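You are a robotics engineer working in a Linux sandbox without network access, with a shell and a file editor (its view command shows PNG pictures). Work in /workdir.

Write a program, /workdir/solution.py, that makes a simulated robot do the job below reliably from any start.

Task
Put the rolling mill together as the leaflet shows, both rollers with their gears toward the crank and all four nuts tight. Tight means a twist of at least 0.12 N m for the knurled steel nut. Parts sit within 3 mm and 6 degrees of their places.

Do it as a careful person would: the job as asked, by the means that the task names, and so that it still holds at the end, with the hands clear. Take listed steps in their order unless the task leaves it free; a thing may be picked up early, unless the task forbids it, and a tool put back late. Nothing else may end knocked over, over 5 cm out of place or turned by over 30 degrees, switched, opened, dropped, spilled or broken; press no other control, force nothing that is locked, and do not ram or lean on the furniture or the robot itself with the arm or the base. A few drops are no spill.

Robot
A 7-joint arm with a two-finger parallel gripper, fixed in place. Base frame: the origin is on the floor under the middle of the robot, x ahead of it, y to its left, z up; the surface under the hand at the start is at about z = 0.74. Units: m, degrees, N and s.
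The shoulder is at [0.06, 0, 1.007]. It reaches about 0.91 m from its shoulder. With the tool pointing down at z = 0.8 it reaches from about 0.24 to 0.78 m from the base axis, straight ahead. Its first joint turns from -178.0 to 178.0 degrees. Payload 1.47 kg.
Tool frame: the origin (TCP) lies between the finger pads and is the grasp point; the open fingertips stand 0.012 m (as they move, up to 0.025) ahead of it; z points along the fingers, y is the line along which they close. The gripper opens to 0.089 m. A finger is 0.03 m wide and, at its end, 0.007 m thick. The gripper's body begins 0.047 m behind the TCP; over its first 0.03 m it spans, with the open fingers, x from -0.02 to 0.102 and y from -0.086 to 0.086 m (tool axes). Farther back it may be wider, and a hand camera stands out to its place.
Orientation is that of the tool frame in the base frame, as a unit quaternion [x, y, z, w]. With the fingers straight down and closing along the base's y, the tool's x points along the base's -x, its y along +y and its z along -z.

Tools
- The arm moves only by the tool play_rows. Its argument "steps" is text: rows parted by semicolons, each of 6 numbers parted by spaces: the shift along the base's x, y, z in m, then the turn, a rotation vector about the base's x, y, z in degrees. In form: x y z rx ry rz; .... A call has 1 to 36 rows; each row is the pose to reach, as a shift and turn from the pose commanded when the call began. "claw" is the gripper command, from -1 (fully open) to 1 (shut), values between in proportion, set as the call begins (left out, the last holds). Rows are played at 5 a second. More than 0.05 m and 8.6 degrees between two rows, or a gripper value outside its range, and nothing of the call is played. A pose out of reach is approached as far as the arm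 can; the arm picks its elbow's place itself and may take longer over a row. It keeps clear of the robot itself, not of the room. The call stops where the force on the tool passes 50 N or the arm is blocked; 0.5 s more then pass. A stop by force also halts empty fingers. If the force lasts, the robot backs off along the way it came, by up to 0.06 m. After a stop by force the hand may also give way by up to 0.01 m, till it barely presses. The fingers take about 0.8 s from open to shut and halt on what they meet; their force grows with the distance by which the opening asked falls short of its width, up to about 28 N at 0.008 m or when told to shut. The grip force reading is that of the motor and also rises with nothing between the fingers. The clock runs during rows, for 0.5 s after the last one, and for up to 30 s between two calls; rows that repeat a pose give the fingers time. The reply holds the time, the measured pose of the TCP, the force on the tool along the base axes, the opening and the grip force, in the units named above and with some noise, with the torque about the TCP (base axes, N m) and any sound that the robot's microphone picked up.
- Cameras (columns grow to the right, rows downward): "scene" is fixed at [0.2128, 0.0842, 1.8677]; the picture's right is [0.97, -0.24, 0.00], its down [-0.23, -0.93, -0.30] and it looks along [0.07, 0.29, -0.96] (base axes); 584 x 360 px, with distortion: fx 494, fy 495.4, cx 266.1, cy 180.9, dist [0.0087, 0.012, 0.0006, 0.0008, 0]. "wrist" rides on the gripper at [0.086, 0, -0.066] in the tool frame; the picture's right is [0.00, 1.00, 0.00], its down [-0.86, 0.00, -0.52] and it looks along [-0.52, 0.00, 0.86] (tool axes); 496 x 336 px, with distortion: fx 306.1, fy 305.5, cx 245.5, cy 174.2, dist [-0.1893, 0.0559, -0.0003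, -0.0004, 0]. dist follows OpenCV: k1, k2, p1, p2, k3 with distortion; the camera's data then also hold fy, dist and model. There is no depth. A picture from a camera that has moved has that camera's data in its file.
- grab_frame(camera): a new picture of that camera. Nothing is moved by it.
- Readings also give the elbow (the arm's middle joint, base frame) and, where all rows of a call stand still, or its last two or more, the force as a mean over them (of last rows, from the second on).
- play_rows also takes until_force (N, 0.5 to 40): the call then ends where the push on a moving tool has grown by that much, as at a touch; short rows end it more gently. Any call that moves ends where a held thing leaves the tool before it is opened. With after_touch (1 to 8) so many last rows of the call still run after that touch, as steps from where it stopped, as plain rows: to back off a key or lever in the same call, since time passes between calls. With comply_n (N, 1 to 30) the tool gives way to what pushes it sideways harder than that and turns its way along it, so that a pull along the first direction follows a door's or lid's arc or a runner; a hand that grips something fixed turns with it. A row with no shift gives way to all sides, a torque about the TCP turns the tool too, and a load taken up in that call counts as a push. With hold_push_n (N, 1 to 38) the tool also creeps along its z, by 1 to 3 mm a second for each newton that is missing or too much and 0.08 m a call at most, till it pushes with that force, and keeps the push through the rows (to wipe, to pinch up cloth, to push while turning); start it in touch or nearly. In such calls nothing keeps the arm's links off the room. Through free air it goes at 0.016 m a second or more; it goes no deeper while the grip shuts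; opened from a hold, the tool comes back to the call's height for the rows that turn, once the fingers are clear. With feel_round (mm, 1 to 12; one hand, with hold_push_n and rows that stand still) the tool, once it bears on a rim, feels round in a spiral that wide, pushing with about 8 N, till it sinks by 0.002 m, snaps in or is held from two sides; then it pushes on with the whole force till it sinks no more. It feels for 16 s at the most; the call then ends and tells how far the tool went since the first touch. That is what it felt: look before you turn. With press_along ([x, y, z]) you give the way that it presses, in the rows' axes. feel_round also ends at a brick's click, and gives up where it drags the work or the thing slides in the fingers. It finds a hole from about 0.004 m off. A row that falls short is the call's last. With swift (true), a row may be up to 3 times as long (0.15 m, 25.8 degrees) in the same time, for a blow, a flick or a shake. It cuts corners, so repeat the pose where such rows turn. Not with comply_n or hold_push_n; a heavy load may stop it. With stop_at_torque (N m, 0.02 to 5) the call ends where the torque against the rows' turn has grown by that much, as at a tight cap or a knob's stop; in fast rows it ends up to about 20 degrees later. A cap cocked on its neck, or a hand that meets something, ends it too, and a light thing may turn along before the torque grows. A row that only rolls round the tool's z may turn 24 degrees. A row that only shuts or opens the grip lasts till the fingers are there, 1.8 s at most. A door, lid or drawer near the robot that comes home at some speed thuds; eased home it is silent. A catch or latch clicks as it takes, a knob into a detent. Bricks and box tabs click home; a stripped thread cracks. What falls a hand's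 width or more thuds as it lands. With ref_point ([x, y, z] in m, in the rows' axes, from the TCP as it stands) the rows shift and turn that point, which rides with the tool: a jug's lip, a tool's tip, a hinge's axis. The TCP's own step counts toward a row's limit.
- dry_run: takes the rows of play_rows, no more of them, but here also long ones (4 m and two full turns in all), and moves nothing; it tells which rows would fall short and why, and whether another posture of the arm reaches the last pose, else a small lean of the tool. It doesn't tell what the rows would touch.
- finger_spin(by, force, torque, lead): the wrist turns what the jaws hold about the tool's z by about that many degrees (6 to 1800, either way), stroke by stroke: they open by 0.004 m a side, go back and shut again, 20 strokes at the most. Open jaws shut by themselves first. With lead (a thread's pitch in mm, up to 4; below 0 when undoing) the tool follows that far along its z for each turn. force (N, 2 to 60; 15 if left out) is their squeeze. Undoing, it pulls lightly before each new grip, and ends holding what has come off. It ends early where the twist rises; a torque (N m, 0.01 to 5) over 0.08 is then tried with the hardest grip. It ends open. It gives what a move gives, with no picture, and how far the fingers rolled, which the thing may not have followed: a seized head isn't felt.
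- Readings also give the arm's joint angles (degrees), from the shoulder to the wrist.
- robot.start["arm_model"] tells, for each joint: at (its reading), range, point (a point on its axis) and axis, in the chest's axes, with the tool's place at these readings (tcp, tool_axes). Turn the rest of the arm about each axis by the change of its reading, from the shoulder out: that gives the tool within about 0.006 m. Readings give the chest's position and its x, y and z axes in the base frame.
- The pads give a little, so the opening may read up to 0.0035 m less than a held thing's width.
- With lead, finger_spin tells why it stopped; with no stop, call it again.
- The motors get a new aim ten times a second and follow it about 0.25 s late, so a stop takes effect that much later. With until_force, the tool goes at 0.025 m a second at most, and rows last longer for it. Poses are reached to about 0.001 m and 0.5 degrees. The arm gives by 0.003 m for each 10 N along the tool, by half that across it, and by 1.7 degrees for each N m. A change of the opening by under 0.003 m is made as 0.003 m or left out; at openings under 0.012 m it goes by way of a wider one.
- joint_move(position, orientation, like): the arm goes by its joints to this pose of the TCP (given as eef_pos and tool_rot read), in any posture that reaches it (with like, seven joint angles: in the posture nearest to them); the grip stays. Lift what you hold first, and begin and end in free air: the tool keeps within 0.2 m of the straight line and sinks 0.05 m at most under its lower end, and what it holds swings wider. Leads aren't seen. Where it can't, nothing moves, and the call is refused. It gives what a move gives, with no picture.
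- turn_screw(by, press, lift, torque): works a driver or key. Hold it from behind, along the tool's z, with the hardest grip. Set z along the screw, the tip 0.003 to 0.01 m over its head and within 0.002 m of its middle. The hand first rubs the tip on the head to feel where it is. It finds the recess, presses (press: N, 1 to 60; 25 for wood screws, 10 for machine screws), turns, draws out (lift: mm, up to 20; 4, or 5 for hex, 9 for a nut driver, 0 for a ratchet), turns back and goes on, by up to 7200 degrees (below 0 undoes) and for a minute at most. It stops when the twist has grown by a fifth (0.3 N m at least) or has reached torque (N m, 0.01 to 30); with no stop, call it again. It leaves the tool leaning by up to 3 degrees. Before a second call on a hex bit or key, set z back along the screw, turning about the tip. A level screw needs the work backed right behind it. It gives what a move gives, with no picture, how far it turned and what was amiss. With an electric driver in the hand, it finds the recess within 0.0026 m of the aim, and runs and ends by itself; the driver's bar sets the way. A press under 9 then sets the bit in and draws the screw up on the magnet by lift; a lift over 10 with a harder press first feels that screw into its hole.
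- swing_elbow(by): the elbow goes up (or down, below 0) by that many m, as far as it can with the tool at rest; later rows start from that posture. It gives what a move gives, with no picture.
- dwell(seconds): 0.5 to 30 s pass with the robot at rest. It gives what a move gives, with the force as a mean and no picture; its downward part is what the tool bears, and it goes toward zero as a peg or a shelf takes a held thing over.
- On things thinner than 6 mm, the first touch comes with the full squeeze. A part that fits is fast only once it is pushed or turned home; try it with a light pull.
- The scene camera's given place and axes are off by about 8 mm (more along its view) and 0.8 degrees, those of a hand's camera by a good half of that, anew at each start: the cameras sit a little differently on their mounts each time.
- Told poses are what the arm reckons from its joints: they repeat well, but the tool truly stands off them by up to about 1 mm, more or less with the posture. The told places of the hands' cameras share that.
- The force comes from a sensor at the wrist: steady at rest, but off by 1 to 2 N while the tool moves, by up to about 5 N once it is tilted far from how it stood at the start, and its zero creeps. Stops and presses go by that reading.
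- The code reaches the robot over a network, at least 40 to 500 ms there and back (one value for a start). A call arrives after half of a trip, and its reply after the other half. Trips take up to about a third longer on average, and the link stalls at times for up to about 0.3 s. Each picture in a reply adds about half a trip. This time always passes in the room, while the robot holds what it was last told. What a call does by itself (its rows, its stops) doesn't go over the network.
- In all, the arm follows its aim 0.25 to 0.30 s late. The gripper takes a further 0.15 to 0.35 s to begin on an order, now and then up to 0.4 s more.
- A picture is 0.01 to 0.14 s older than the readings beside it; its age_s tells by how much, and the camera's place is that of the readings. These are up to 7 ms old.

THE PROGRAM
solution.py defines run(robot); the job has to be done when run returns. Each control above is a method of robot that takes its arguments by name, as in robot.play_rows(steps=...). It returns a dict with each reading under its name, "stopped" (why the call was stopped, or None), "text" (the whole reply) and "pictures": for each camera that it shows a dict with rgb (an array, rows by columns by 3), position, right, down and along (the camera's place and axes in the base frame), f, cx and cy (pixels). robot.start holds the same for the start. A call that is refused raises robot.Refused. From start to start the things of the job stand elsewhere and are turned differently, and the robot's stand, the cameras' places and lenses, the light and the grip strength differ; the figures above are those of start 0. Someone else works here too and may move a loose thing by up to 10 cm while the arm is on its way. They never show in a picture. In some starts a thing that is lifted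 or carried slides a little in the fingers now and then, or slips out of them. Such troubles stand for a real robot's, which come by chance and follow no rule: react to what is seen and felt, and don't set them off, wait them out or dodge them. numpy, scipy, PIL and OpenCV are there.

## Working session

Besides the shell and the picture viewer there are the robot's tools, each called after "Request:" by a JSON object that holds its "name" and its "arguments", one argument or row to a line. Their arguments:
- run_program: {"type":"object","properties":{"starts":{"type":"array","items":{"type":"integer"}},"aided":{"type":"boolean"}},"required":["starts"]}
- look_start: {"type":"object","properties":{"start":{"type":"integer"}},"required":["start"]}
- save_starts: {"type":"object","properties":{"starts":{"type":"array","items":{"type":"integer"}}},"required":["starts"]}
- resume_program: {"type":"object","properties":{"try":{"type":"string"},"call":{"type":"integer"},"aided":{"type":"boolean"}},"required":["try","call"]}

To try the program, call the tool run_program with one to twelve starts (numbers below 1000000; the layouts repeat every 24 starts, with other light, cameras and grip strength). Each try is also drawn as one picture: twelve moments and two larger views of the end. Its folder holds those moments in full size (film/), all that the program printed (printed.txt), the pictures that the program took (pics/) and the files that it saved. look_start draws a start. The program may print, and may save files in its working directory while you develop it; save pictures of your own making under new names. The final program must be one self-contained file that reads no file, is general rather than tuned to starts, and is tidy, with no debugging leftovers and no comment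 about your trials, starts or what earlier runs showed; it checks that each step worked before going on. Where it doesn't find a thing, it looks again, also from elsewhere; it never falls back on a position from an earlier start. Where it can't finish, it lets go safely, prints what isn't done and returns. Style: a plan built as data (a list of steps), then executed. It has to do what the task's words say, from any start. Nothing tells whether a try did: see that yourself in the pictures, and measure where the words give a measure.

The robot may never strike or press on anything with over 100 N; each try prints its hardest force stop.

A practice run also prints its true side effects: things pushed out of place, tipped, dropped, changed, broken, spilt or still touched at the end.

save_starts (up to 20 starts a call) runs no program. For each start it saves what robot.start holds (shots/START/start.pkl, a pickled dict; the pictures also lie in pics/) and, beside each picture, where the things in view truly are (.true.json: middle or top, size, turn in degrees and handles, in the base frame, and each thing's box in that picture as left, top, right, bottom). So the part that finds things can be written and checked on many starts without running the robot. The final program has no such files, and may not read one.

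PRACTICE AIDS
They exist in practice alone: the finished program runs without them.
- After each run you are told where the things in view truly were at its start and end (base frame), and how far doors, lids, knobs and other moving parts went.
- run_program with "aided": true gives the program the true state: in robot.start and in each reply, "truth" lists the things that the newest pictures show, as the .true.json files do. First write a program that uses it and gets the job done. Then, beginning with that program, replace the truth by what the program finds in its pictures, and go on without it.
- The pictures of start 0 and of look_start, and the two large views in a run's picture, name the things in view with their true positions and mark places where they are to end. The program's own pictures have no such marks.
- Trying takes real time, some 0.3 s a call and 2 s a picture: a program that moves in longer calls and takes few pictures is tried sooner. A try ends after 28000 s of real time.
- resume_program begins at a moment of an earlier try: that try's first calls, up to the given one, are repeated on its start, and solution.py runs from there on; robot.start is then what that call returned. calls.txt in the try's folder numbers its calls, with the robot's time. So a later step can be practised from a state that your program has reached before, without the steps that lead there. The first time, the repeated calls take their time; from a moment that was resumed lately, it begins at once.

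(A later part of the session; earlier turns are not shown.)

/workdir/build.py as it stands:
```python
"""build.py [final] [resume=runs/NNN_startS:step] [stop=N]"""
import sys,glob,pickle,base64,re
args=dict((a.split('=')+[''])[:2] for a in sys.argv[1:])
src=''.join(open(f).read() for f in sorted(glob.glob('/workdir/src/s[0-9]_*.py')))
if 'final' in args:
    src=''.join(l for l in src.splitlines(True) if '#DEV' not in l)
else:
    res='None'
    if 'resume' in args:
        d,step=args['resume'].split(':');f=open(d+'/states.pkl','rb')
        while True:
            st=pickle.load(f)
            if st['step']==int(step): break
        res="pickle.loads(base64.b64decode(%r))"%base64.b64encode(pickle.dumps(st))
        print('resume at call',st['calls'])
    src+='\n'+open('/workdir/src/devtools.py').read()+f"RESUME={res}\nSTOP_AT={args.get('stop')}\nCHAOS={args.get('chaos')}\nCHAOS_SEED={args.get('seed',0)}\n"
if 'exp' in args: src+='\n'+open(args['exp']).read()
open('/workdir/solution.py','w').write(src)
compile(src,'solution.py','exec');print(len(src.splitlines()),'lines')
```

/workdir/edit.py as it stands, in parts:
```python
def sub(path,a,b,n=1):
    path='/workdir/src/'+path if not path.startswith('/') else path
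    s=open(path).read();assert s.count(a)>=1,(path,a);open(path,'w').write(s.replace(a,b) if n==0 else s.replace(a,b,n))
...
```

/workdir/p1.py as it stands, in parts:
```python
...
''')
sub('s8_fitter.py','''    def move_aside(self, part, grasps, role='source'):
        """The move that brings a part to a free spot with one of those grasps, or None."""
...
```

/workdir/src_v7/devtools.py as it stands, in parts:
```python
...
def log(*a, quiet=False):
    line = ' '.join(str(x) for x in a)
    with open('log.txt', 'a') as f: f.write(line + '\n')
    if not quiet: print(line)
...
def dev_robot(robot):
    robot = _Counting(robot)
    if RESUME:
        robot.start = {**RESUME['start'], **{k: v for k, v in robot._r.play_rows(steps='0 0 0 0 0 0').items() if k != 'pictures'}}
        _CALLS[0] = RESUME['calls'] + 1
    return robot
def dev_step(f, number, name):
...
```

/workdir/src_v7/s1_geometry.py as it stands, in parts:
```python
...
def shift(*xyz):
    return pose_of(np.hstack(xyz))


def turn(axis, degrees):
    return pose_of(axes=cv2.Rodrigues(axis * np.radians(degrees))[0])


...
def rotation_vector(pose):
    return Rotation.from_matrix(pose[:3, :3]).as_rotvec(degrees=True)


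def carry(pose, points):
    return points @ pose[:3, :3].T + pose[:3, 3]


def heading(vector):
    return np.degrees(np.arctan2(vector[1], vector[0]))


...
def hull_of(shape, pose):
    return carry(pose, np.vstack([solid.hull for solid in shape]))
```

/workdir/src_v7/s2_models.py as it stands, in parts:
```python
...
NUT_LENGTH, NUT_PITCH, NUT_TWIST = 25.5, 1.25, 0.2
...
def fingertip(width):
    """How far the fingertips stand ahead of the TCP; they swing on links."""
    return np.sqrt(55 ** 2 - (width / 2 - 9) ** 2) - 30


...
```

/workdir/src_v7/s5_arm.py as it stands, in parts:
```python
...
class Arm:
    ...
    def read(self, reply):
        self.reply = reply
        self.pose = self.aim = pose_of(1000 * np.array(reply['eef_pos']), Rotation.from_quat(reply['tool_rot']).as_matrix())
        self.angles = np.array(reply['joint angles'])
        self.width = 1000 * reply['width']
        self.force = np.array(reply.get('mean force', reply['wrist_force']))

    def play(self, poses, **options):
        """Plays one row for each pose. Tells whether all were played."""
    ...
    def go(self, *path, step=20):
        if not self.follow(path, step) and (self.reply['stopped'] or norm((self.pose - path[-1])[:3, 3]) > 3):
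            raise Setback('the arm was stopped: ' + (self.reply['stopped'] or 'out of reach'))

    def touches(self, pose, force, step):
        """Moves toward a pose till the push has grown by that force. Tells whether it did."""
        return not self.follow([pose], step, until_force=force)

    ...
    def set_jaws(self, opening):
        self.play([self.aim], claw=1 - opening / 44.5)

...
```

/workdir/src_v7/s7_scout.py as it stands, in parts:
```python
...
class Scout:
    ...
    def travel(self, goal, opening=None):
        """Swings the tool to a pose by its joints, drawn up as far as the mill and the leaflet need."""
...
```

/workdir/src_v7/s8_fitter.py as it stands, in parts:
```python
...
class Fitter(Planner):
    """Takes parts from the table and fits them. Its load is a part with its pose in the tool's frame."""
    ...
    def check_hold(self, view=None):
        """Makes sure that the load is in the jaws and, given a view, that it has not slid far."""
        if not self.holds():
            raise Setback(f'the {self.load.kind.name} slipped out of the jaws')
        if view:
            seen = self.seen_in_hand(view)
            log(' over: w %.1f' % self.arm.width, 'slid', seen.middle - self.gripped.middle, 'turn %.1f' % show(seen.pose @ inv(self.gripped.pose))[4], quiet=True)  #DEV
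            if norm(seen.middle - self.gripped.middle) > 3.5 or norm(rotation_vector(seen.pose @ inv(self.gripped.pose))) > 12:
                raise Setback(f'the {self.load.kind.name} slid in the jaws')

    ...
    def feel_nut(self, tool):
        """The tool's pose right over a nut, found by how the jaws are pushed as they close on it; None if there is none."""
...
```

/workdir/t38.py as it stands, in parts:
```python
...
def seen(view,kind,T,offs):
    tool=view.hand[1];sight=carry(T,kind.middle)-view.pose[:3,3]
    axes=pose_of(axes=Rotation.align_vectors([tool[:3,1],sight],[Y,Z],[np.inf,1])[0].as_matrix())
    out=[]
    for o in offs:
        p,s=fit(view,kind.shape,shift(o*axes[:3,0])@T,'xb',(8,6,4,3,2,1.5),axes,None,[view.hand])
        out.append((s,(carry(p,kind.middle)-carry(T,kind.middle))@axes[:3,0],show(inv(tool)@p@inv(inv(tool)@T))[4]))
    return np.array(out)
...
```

View /workdir/runs/025_start80/film.png

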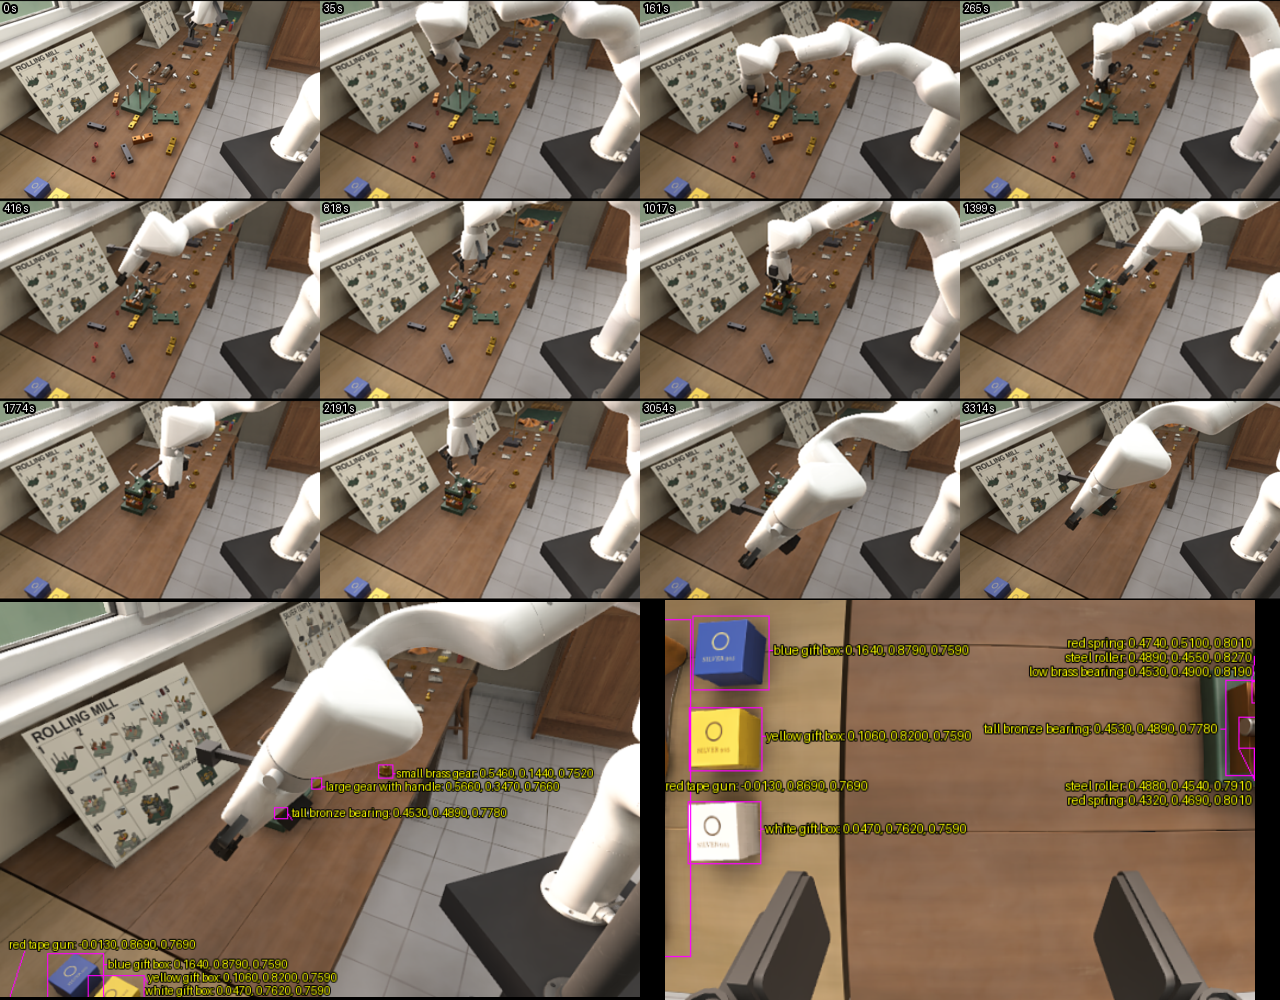

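```bash
cd /workdir && sed -n '716,732p' runs/025_start80/calls.txt | cut -c1-230; echo; sed -n '590,598p' runs/025_start72/calls.txt | cut -c1-230; grep -h "left the tool" runs/01[589]*/log.txt runs/02[015]*/log.txt | grep '!' | cut -c1-70
```

```text
716 1326.8 s grab_frame
717 1328.8 s play_rows
718 1331.5 s play_rows
719 1334.0 s joint_move
720 1336.5 s joint_move
721 1337.9 s dwell
722 1338.0 s grab_frame
723 1339.4 s play_rows
724 1340.8 s dwell
725 1340.9 s grab_frame
726 1342.0 s joint_move
727 1343.7 s joint_move
728 1346.0 s joint_move
729 1347.2 s play_rows
730 1348.8 s dwell
731 1348.9 s grab_frame
732 1351.1 s play_rows

590 1151.5 s play_rows
591 1152.8 s play_rows
592 1153.7 s play_rows
593 1155.2 s dwell
594 1155.4 s grab_frame
595 1157.5 s play_rows
596 1160.3 s play_rows
597 1161.8 s joint_move
598 1163.2 s play_rows
      ! 618 play_rows stopped in row 7: the held thing left the tool; 
      ! 361 play_rows stopped in row 6: the held thing left the tool; 
      ! 441 play_rows stopped in row 10: the held thing left the tool;
      ! 553 play_rows stopped in row 5: the held thing left the tool; 
      ! 728 joint_move the held thing left the tool; the commanded pos
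      ! 1066 play_rows stopped in row 9: the held thing left the tool;
      ! 79 play_rows stopped in row 4: the held thing left the tool; t
      ! 221 play_rows stopped in row 3: the held thing left the tool; 
      ! 1408 play_rows stopped in row 5: the held thing left the tool;
      ! 111 play_rows stopped in row 6: the held thing left the tool; 
      ! 629 play_rows stopped in row 10: the held thing left the tool;
      ! 80 play_rows stopped in row 4: the held thing left the tool; t
      ! 380 joint_move the held thing left the tool; the commanded pos
      ! 597 joint_move the held thing left the tool; the commanded pos
      ! 895 play_rows stopped in row 9: the held thing left the tool; 
      ! 123 play_rows stopped in row 6: the held thing left the tool; 
      ! 727 play_rows stopped in row 5: the held thing left the tool; 
      ! 1146 play_rows stopped in row 10: the held thing left the tool
      ! 728 joint_move the held thing left the tool; the commanded pos
      ! 78 play_rows stopped in row 4: the held thing left the tool; t
      ! 853 play_rows stopped in row 7: the held thing left the tool; 
```

```bash
cd /workdir && for s in 78 80; do grep -B5 -A8 "did not get" runs/025_start$s/log.txt | cut -c1-170; echo; done; grep -h "not where it was\|did not get" runs/02[015]*/log.txt | sort | uniq -c; cat dv.py
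```

```text
travel 3 J [ 21.8  -4.4   1.9 140.4   0.   13.1   0.1] dJ 2 err [ 0.38  0.28 -0.08 -0.11  0.04  0.04]
spring at [-193.    2.   10.] tilt 0 direct w15/23 lean 0/0
travel 0 J [21.9 17.5  2.2 99.  -0.9 63.5 -5.5] dJ 2 err [ 0.33 -0.48  0.18 -0.22 -0.06  0.2 ]
 low look [-0.35 -0.32  0.  ] score 1.17
   pic dbg_06_029_low
  SETBACK the jaws did not get the spring
travel 0 J [   9.9  -10.2   -1.6  137.6   39.    52.3 -101.9] dJ 2 err [-0.22  0.09 -0.65 -0.   -0.05 -0.17]
travel 3 J [ 17.9 -10.4   1.2 134.1   0.5  56.2 128.2] dJ 1 err [-0.13 -0.18 -0.59 -0.12 -0.23 -0.08]
travel 0 J [ 19.5   6.5   0.9 115.1  -0.2  58.5  39.8] dJ 1 err [ 0.72 -0.19 -0.19 -0.13 -0.09 -0.14]
travel 0 J [ 28.3   6.3   2.8 115.4  -0.6  58.2 -39.2] dJ 3 err [ 0.39  0.28 -0.19 -0.19 -0.13  0.01]
travel 0 J [  29.3  -10.5    2.8  134.3    0.4   56.1 -128.8] dJ 3 err [ 0.51 -0.23 -0.19 -0.04 -0.23  0.08]
   pic dbg_06_030_round
   pic dbg_06_031_round
   pic dbg_06_032_round

travel 3 J [ 75.8  24.7   0.4 101.5  -0.5  22.7   0.4] dJ 1 err [ 0.26  0.3  -0.56 -0.1   0.06  0.14]
spring at [-353.   -6.   10.] tilt 0 direct w15/23 lean 15/15
travel 0 J [76.2 41.   0.4 67.3 -0.7 56.8  1.7] dJ 0 err [ 0.44 -0.24 -0.25 -0.01 -0.08  0.08]
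 low look [ 0.21 -0.49  0.  ] score 1.18
   pic dbg_07_036_low
  SETBACK the jaws did not get the spring
travel 0 J [ 73.5  24.8   3.  101.4  -2.7  22.9   1.9] dJ 3 err [ 0.04 -0.57 -0.01 -0.03 -0.02  0.16]
travel 0 J [ 79.8  12.9   2.5 118.7  -1.1  17.3   0.7] dJ 2 err [-0.33  0.26 -0.35  0.03  0.01 -0.02]
travel 3 J [ 78.2  29.7   0.   82.3   0.   68.  130.8] dJ 0 err [-0.48 -0.21 -0.34  0.   -0.    0.04]
travel 0 J [81.8 38.5  1.4 68.9 -8.7 66.  48.7] dJ 1 err [-0.13 -0.18 -0.16 -0.08 -0.09  0.08]
travel 0 J [ 79.9  38.6   3.   68.8   5.8  65.7 -47.3] dJ 3 err [ 0.11  0.11 -0.51  0.07 -0.04 -0.11]
travel 0 J [  84.    29.9    3.4   82.    -1.8   68.3 -129.9] dJ 3 err [-0.4  -0.24 -0.42  0.11  0.04 -0.13]
   pic dbg_07_037_round
   pic dbg_07_038_round

      1   SETBACK the bearing cap is not where it was
      3   SETBACK the jaws did not get the spring
      3   SETBACK the jaws did not get the tall bearing
"""dv.py run out cols name-substring... : overlays of logged views"""
from dev import *
def records(run):
    out=[];f=open(run+'/views.pkl','rb')
    while True:
        try: out.append(pickle.load(f))
        except EOFError: return out
def rebuild(run,r):
    name,num,pose,tool,width,wood,items,st=r
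    v=View({**num,'rgb':cv2.imdecode(num['rgb'],1)},wood=wood);v.pose=pose;v.hand=(jaws(round(width)),tool)
    return v,[(KINDS[k[0]].shape if k else MILL,T) for k,T in items]
if __name__=='__main__':
    run=sys.argv[1];ims=[]
    for r in records(run):
        if any(a in r[0] for a in sys.argv[4:]):
            v,items=rebuild(run,r);ims.append(label(overlay(v,items,1.5 if int(sys.argv[3])<3 else 1,others=[v.hand]),r[0]))
    grid(ims,int(sys.argv[3]),sys.argv[2])
```

```bash
cd /workdir && grep -h "spin\|== step 1[5-9]" runs/025_start75/log.txt | cut -c1-260
```

```text
== step 15 screw on a nut call 623 clock 1133.5 real 1383
  spin 1050.0 dz -3.9 w 31.9 strokes: 7
  spin 910.0 dz -7.6 w 31.6 strokes: 6
  spin 206.0 dz -7.8 w 31.6 stopped: the twist at the wrist rose to the torque asked for
== step 16 screw on a nut call 698 clock 1415.5 real 1504
  spin 1060.0 dz -3.6 w 31.9 strokes: 7
  spin 900.0 dz -6.8 w 31.9 strokes: 6
  spin 183.0 dz -7.8 w 31.6 stopped: the twist at the wrist rose to the torque asked for
== step 17 screw on a nut call 776 clock 1690.7 real 1613
  spin 1050.0 dz -2.4 w 31.6 strokes: 7
  spin 900.0 dz -5.2 w 31.6 strokes: 6
  spin 183.0 dz -6.2 w 31.6 stopped: the twist at the wrist rose to the torque asked for
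== step 18 screw on a nut call 892 clock 2061.6 real 1854
  spin 1050.0 dz -4.1 w 31.6 strokes: 7
  spin 900.0 dz -7.6 w 31.6 strokes: 6
  spin 206.0 dz -8.2 w 31.6 stopped: the twist at the wrist rose to the torque asked for
== step 19 fit a small gear call 975 clock 2349.2 real 1958
```

```bash
cd /workdir && python - <<'E'
from edit import *
sub('s8_fitter.py','''            if norm(seen.middle - self.gripped.middle) > 3.5 or norm(rotation_vector(seen.pose @ inv(self.gripped.pose))) > 12:
''','''            if norm(hull_of(*seen.thing) - hull_of(*self.gripped.thing), axis=1).max() > 9:
''')
E
cat > e4.py <<'E'
def run(robot):
    robot = dev_robot(robot); f = Fitter(robot); dev_step(f, 19, 'check'); arm = f.arm
    for nut in f.bench.fitted[-4:]:
        outward = heading(nut.middle - arm.linkage.shoulder)
        tool = shift(carry(nut.pose, (NUT_LENGTH - 12 + fingertip(21)) * Z)) @ turn(Z, outward) @ turn(X, 180)
        f.travel(shift(0, 0, 40) @ tool, 32); arm.go(shift(0, 0, 16) @ tool); arm.touches(tool, 5, 2)
        tool = f.feel_nut(tool); arm.go(tool)
        for sign in (1, -1):
            arm.set_jaws(0); arm.play([arm.aim] * 3); p0 = arm.pose; t0 = arm.reply['ft_torque'][2]; out = []
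            for k in range(8):
                arm.play([arm.aim @ turn(Z, sign * 0.7)] * 2)
                out.append('%.1f:%.2f' % (rotation_vector(inv(p0) @ arm.pose)[2], arm.reply['ft_torque'][2] - t0))
                if abs(arm.reply['ft_torque'][2] - t0) > 0.16: break
            log('nut', carry(inv(f.bench.mill), nut.middle).round(), 'tighten' if sign > 0 else 'undo', 'deg:Nm', ' '.join(out))
            arm.set_jaws(32); arm.go(tool)
        arm.go(shift(0, 0, 40) @ tool)
E
python build.py resume=runs/025_start75:19 exp=e4.py
```

```text
resume at call 975
1774 lines
```

Request:
{"name": "resume_program", "arguments": {
  "try": "runs/025_start75",
  "call": 975
}}

```text
start 75: the program ran to its end; ended at 2544 s after 127 calls; force stops 0; side effects: none; picture: runs/026_start75/film.png
truly, at the start (base frame, m): tall bronze bearing middle [0.536, 0.261, 0.753], turned -119.0 degrees; low brass bearing middle [0.509, 0.149, 0.748], turned 79.0 degrees; dark bearing cap middle [0.603, 0.145, 0.749], turned -147.0 degrees; tall bronze bearing middle [0.433, 0.286, 0.753], turned -143.0 degrees; low brass bearing middle [0.365, 0.21, 0.748], turned -175.0 degrees; dark bearing cap middle [0.407, 0.116, 0.749], turned -96.0 degrees; steel roller middle [0.51, -0.375, 0.765], turned -2.0 degrees; steel roller middle [0.584, -0.375, 0.765], turned -2.0 degrees; red spring middle [0.653, 0.057, 0.75], turned 1.0 degrees; red spring middle [0.428, 0.168, 0.75], turned 14.0 degrees; red spring middle [0.545, 0.012, 0.75], turned -118.0 degrees; red spring middle [0.539, 0.094, 0.75], turned 38.0 degrees; green top bridge middle [0.404, -0.003, 0.752], turned -64.0 degrees; small brass gear middle [0.417, -0.355, 0.752], turned -143.0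 degrees; small brass gear middle [0.464, -0.22, 0.752], turned 23.0 degrees; large gear with handle middle [0.342, -0.187, 0.766], turned -126.0 degrees
truly, at the end (base frame, m): tall bronze bearing middle [0.517, -0.024, 0.778], turned -90.0 degrees; low brass bearing middle [0.517, -0.024, 0.819], turned 90.0 degrees; dark bearing cap middle [0.517, -0.025, 0.836], turned -90.0 degrees; tall bronze bearing middle [0.517, -0.115, 0.778], turned 90.0 degrees; low brass bearing middle [0.517, -0.116, 0.819], turned 90.0 degrees; dark bearing cap middle [0.517, -0.115, 0.836], turned -90.0 degrees; steel roller middle [0.517, -0.075, 0.791], turned 128.0 degrees; steel roller middle [0.517, -0.075, 0.827], turned 1.0 degrees; red spring middle [0.548, -0.025, 0.801], turned 152.0 degrees; green top bridge middle [0.517, -0.07, 0.857], turned -90.0 degrees; small brass gear middle [0.417, -0.355, 0.752], turned -143.0 degrees; small brass gear middle [0.464, -0.22, 0.752], turned 23.0 degrees; large gear with handle middle [0.342, -0.187, 0.766], turned -126.0 degrees; knurled steel nut middle [0.547, -0.025, 0.871], turned 45.0 degrees; knurled steel nut middle [0.487, -0.025, 0.871], turned -60.0 degrees; knurled steel nut middle [0.487, -0.115, 0.871], turned 135.0 degrees
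nut [-45.  30. 129.] tighten deg:Nm 0.6:0.11 1.5:0.09 2.0:0.10 3.0:0.09 3.2:0.08 4.1:0.06 4.6:0.06 5.9:0.04
nut [-45.  30. 129.] undo deg:Nm -0.7:-0.18
nut [ 45.  30. 129.] tighten deg:Nm 0.1:0.16 0.8:0.16 1.6:0.15 2.4:0.13 3.2:0.13 3.7:0.13 4.5:0.11 5.2:0.11
nut [ 45.  30. 129.] undo deg:Nm -0.6:-0.14 -1.5:-0.13 -2.2:-0.09 -2.9:-0.11 -3.3:-0.11 -4.4:-0.09 -5.1:-0.10 -5.5:-0.10
nut [-45. -30. 129.] tighten deg:Nm 0.1:0.24
nut [-45. -30. 129.] undo deg:Nm -0.6:-0.09 -1.5:-0.12 -1.9:-0.12 -2.7:-0.15 -3.4:-0.17
nut [ 45. -30. 129.] tighten deg:Nm 0.5:0.18
nut [ 45. -30. 129.] undo deg:Nm -0.4:-0.17
```

```bash
cd /workdir && cat > e4.py <<'E'
def run(robot):
    robot = dev_robot(robot); f = Fitter(robot); dev_step(f, 19, 'check'); arm = f.arm
    for nut, torque in zip(f.bench.fitted[-4:], (0.14, 0.14, 0.2, 0.3)):
        outward = heading(nut.middle - arm.linkage.shoulder)
        tool = shift(carry(nut.pose, (NUT_LENGTH - 12 + fingertip(21)) * Z)) @ turn(Z, outward) @ turn(X, 180)
        f.travel(shift(0, 0, 40) @ tool, 32); arm.go(shift(0, 0, 16) @ tool); arm.touches(tool, 5, 2)
        tool = f.feel_nut(tool); arm.go(tool)
        arm.read(robot.finger_spin(by=360, force=15, torque=torque, lead=NUT_PITCH))
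        log('nut', carry(inv(f.bench.mill), nut.middle).round(), torque, arm.reply['text'].split('\n')[-4:])
        arm.set_jaws(32); arm.go(tool)
        arm.go(shift(0, 0, 40) @ tool)
E
python build.py resume=runs/025_start75:19 exp=e4.py
```

```text
resume at call 975
1769 lines
```

Request:
{"name": "resume_program", "arguments": {
  "try": "runs/025_start75",
  "call": 975
}}

```text
start 75: the program ran to its end; ended at 2552 s after 78 calls; force stops 0; side effects: none; picture: runs/027_start75/film.png
truly, at the start (base frame, m): tall bronze bearing middle [0.536, 0.261, 0.753], turned -119.0 degrees; low brass bearing middle [0.509, 0.149, 0.748], turned 79.0 degrees; dark bearing cap middle [0.603, 0.145, 0.749], turned -147.0 degrees; tall bronze bearing middle [0.433, 0.286, 0.753], turned -143.0 degrees; low brass bearing middle [0.365, 0.21, 0.748], turned -175.0 degrees; dark bearing cap middle [0.407, 0.116, 0.749], turned -96.0 degrees; steel roller middle [0.51, -0.375, 0.765], turned -2.0 degrees; steel roller middle [0.584, -0.375, 0.765], turned -2.0 degrees; red spring middle [0.653, 0.057, 0.75], turned 1.0 degrees; red spring middle [0.428, 0.168, 0.75], turned 14.0 degrees; red spring middle [0.545, 0.012, 0.75], turned -118.0 degrees; red spring middle [0.539, 0.094, 0.75], turned 38.0 degrees; green top bridge middle [0.404, -0.003, 0.752], turned -64.0 degrees; small brass gear middle [0.417, -0.355, 0.752], turned -143.0 degrees; small brass gear middle [0.464, -0.22, 0.752], turned 23.0 degrees; large gear with handle middle [0.342, -0.187, 0.766], turned -126.0 degrees
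truly, at the end (base frame, m): tall bronze bearing middle [0.517, -0.024, 0.778], turned -90.0 degrees; low brass bearing middle [0.517, -0.024, 0.819], turned 90.0 degrees; dark bearing cap middle [0.517, -0.025, 0.836], turned -90.0 degrees; tall bronze bearing middle [0.517, -0.115, 0.778], turned 90.0 degrees; low brass bearing middle [0.517, -0.116, 0.819], turned 90.0 degrees; dark bearing cap middle [0.517, -0.115, 0.836], turned -90.0 degrees; steel roller middle [0.517, -0.075, 0.791], turned 128.0 degrees; steel roller middle [0.517, -0.075, 0.827], turned 1.0 degrees; red spring middle [0.548, -0.025, 0.801], turned 152.0 degrees; green top bridge middle [0.517, -0.07, 0.857], turned -90.0 degrees; small brass gear middle [0.417, -0.355, 0.752], turned -143.0 degrees; small brass gear middle [0.464, -0.22, 0.752], turned 23.0 degrees; large gear with handle middle [0.342, -0.187, 0.766], turned -126.0 degrees; knurled steel nut middle [0.547, -0.025, 0.871], turned 45.0 degrees; knurled steel nut middle [0.487, -0.025, 0.871], turned -60.0 degrees; knurled steel nut middle [0.487, -0.115, 0.871], turned 135.0 degrees
nut [-45.  30. 129.] 0.14 ['chest axes: [[1.0, 0.0, 0.0], [0.0, 1.0, 0.0], [0.0, 0.0, 1.0]]', 'fingers rolled: 1.0', 'strokes: 2', 'stopped: the twist at the wrist rose to the torque asked for']
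nut [ 45.  30. 129.] 0.14 ['chest axes: [[1.0, 0.0, 0.0], [0.0, 1.0, 0.0], [0.0, 0.0, 1.0]]', 'fingers rolled: 1.0', 'strokes: 2', 'stopped: the twist at the wrist rose to the torque asked for']
nut [-45. -30. 129.] 0.2 ['chest axes: [[1.0, 0.0, 0.0], [0.0, 1.0, 0.0], [0.0, 0.0, 1.0]]', 'fingers rolled: 1.0', 'strokes: 2', 'stopped: the twist at the wrist rose to the torque asked for']
nut [ 45. -30. 129.] 0.3 ['chest axes: [[1.0, 0.0, 0.0], [0.0, 1.0, 0.0], [0.0, 0.0, 1.0]]', 'fingers rolled: 230.0', 'strokes: 4', 'stopped: the twist at the wrist rose to the torque asked for']
```

```bash
cd /workdir; python build.py final && (python -m pyflakes solution.py || python -m flake8 --version || true); awk 'length>125 {print FILENAME": "FNR": "length}' solution.py | wc -l; awk 'length>120' solution.py | wc -l; awk 'length>120 {print FNR": "$0}' solution.py
```

```text
1653 lines
27
44
69:         path += [pose_of(start[:3, 3] + way * t, (turn(swing, t) @ start)[:3, :3]) for t in np.arange(1, count + 1) / count]
222: MILL_BASE = [Box((-65.7, 91), (-47.8, 61), (0, BASE_TOP), crisp=0.05), Box((0.5, 23.5), (-83.5, 96), (0, 7.7), crisp=0.3),
226: MILL += [peg(x, y, 3.8, BASE_TOP + 1, 115) for x, y in POSTS] + [peg(x, y, 4, 115, POST_TOP - 2, crisp=0) for x, y in POSTS]
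295:     return [Grip(carry(turn(X, 15 * k), Y), width, (-3, 0, z), (3, 0, z), rough=True) for k, width in enumerate(widths, 1)]
305: SPRING = Kind('spring', {'red': [peg(0, 0, 7.25, 0.7, 19.3), hole(0, 0, 4.85, 19.3, crisp=1), hole(0, 0, 5, 0, crisp=0)]},
306:               15, [Grip(Y, 15, (0, 0, 0), (0, 0, 20)), Grip(Z, 20, (-5, -5, 10), (5, 5, 10))] + slanting(10, (19, 23, 24, 24, 23)),
316: SMALL_GEAR = Kind('small gear', {'brass': [peg(0, 0, 17.5, 0, 8, crisp=0.5), peg(0, 0, 8.6, 8, 24), hole(0, 0, 4.4, 24)]},
317:                   15, [Grip(Y, 17.2, (0, 0, 8), (0, 0, 24)), Grip(Y, 35, (0, 0, 0), (0, 0, 8))], [UPRIGHT, LYING, turn(Y, 118), OVER])
320:                   180, [Grip(Y, 15.2, (0, 0, 9), (0, 0, 51)), Grip(X, 15.2, (0, 0, 9), (0, 0, 39)), Grip(X, 67, (0, -4, 40), (0, 4, 49))]
321:                   + [Grip(carry(turn(Z, a), Y), 53, (0, 0, 0), (0, 0, 8)) for a in (-40, -20, 20, 40, 90)], [UPRIGHT, turn(X, 113)])
342: WRIST = [Box((-26, 32), (-52, 52), (-80, -46.5)), Box((-31, 35), (-52, 52), (-115, -80)), Box((-38, 38), (-49, 49), (-150, -115)),
343:          Box((-56, -30), (-24, 24), (-121, -83)), Box((74, 108), (-13, 13), (-101, -66)), Rod((36, 0, -123), (84, 0, -93), 7),
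409:         rods = [solid for solid in shape if isinstance(solid, Rod) and solid.half[2] > 1 and abs((pose @ solid.frame)[2, 2]) < 0.7]
602:         scores.append((seen * inside).sum() / max((clear * inside).sum(), 1) - (seen * rim).sum() / max((clear * rim).sum(), 1))
614:                                          np.float32(inside / max(inside.sum(), 1) - rim / max(rim.sum(), 1)), cv2.TM_CCORR)
691:             votes += sample(np.where(covered(view, self.fixtures), 0, view.colours['paper'] - 0.5), view.pixels(grid, self.mill))
693:         paper = cv2.morphologyEx(cv2.morphologyEx(paper, cv2.MORPH_CLOSE, np.ones((3, 3))), cv2.MORPH_OPEN, np.ones((3, 3)))
745:             fits = [fit(view, kind.shape, guess.pose, 'xy', (2, 1.5), colour=kind.colour, others=self.round_about(view, guess))
764:                 rows.append((tint, fit(view, kind.shape, pose, 'xy', (2, 1.5), others=others, stiffness=20)[1], shown.sum() + 1e-6))
817:         self.tool = chest @ pose_of(1000 * np.array(model['tcp']), Rotation.from_matrix(np.array(model['tool_axes']).T).as_matrix())
865:         self.pose = self.aim = pose_of(1000 * np.array(reply['eef_pos']), Rotation.from_quat(reply['tool_rot']).as_matrix())
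917:         self.mount = pose_of(np.median(mounts[:, :3, 3], axis=0), Rotation.from_matrix(mounts[:, :3, :3]).mean().as_matrix())
978:     """The sound grasps, with wide and with narrow jaws, from that side of a grip, that far off its middle and that deep."""
996:     ways = itertools.product(kind.grips, range(0, 360, 15), (0, -5, 5, -11, 11, -17, 17, -25, 25), (-8, -3, 0, 2, 4, 6, 9, 12))
1059:         cost += 2 * sum(norm((tool - other)[:3, 3]) < 25 and norm(rotation_vector(tool @ inv(other))) < 10 for other in self.shunned)
1060:         rise = self.level + SAFE_HEIGHT - min(hull_of(grasp.hand, tool)[:, 2].min(), hull_of(self.kind.shape, part)[:, 2].min() + drop)
1065:                     return Stance(part, tool, via @ tool, hover @ tool, cost + 3 * max(1 - min(room, least) / 4, 0) + min(rank, 1))
1085:         return angles if min(*self.space.tree.query(forearm, distance_upper_bound=76)[0], forearm[-1, 2] - self.level) > 75 else None
1093:             if least < 0.8 or surface_of(self.kind).clearance(jaws(grasp.opening), grasp.tool @ inv(tool) @ step @ tool, 1) < 0.5:
1123: MILL_VIEWS = [(135, 260, 0), (90, 200, 0), (90, 260, 31), (30, 260, 0), (-30, 260, 0), (-90, 260, 31), (-90, 200, 0), (-135, 260, 0)]
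1124: BENCH_VIEWS = [(0, -130), (210, -130), (420, -130), (420, 110), (210, 110), (0, 110), (-210, 110), (-420, 110), (-420, -130), (-210, -130)]
1162:         needed = np.minimum(self.room(space, linkage.forward(start)[0]), self.room(space, goal)).clip(max=(20, SAFE_HEIGHT)) - 3
1182:             if self.arm.linkage.solve(tool) is not None and (np.array(self.room(space, tool)) > (15, SAFE_HEIGHT - 3)).all():
1196:         views = [self.look_at(point, [(outward + yaw, distance, tilt) for tilt in (0, 10) for distance in (220, 250, 290)])
1220:         views = [self.look_at(carry(mill, np.array([10, 0, 200 - distance / 2])), [(heading(mill[:3, 1]) + yaw, distance, tilt)])
1243:                 crisp = [part.thing for part in self.bench.loose if part.kind in (TALL_BEARING, LOW_BEARING, CAP, BRIDGE)]
1281:                 parts = [part for part in bench.loose if part.kind is kind and all(norm(part.middle - point) > 6 for point in tried)]
1296:         spots = carry(self.bench.mill, np.array(list(itertools.product(range(-330, 451, 15), range(-185, 101, 15), [0]))))
1327:         space, grasps = self.space(part, slack), grasps_of(part.kind) + (odd_grasps(part.kind, self.chance) if odd else [])
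1388:             pose, share = fit(view, kind.shape, pose, 'xy', (6, 4, 3, 2, 1.5), turn(Z, heading(arm.pose[:3, 1])), kind.colour, [view.hand])
1391:             pose, share = fit(view, kind.shape, pose, 'y', (6, 4, 3, 2, 1.5), turn(Z, heading(arm.pose[:3, 1])), kind.colour, [view.hand])
1434:             return shift(offset + height * Z) @ pose_of(place[:3, 3]) @ turn(Z, wiggle) @ pose_of(axes=place[:3, :3]) @ inv(self.load.pose)
1440:             depth, force, step = (4, 8, 4) if 8 < height < entry - 16 else (max(entry - 18 if height > 8 else 0, 3) - 5, 5, 1.5)
1541:         """The tool's pose right over a nut, found by how the jaws are pushed as they close on it; None if there is none."""
python3.13: No module named pyflakes
python3.13: No module named flake8
```

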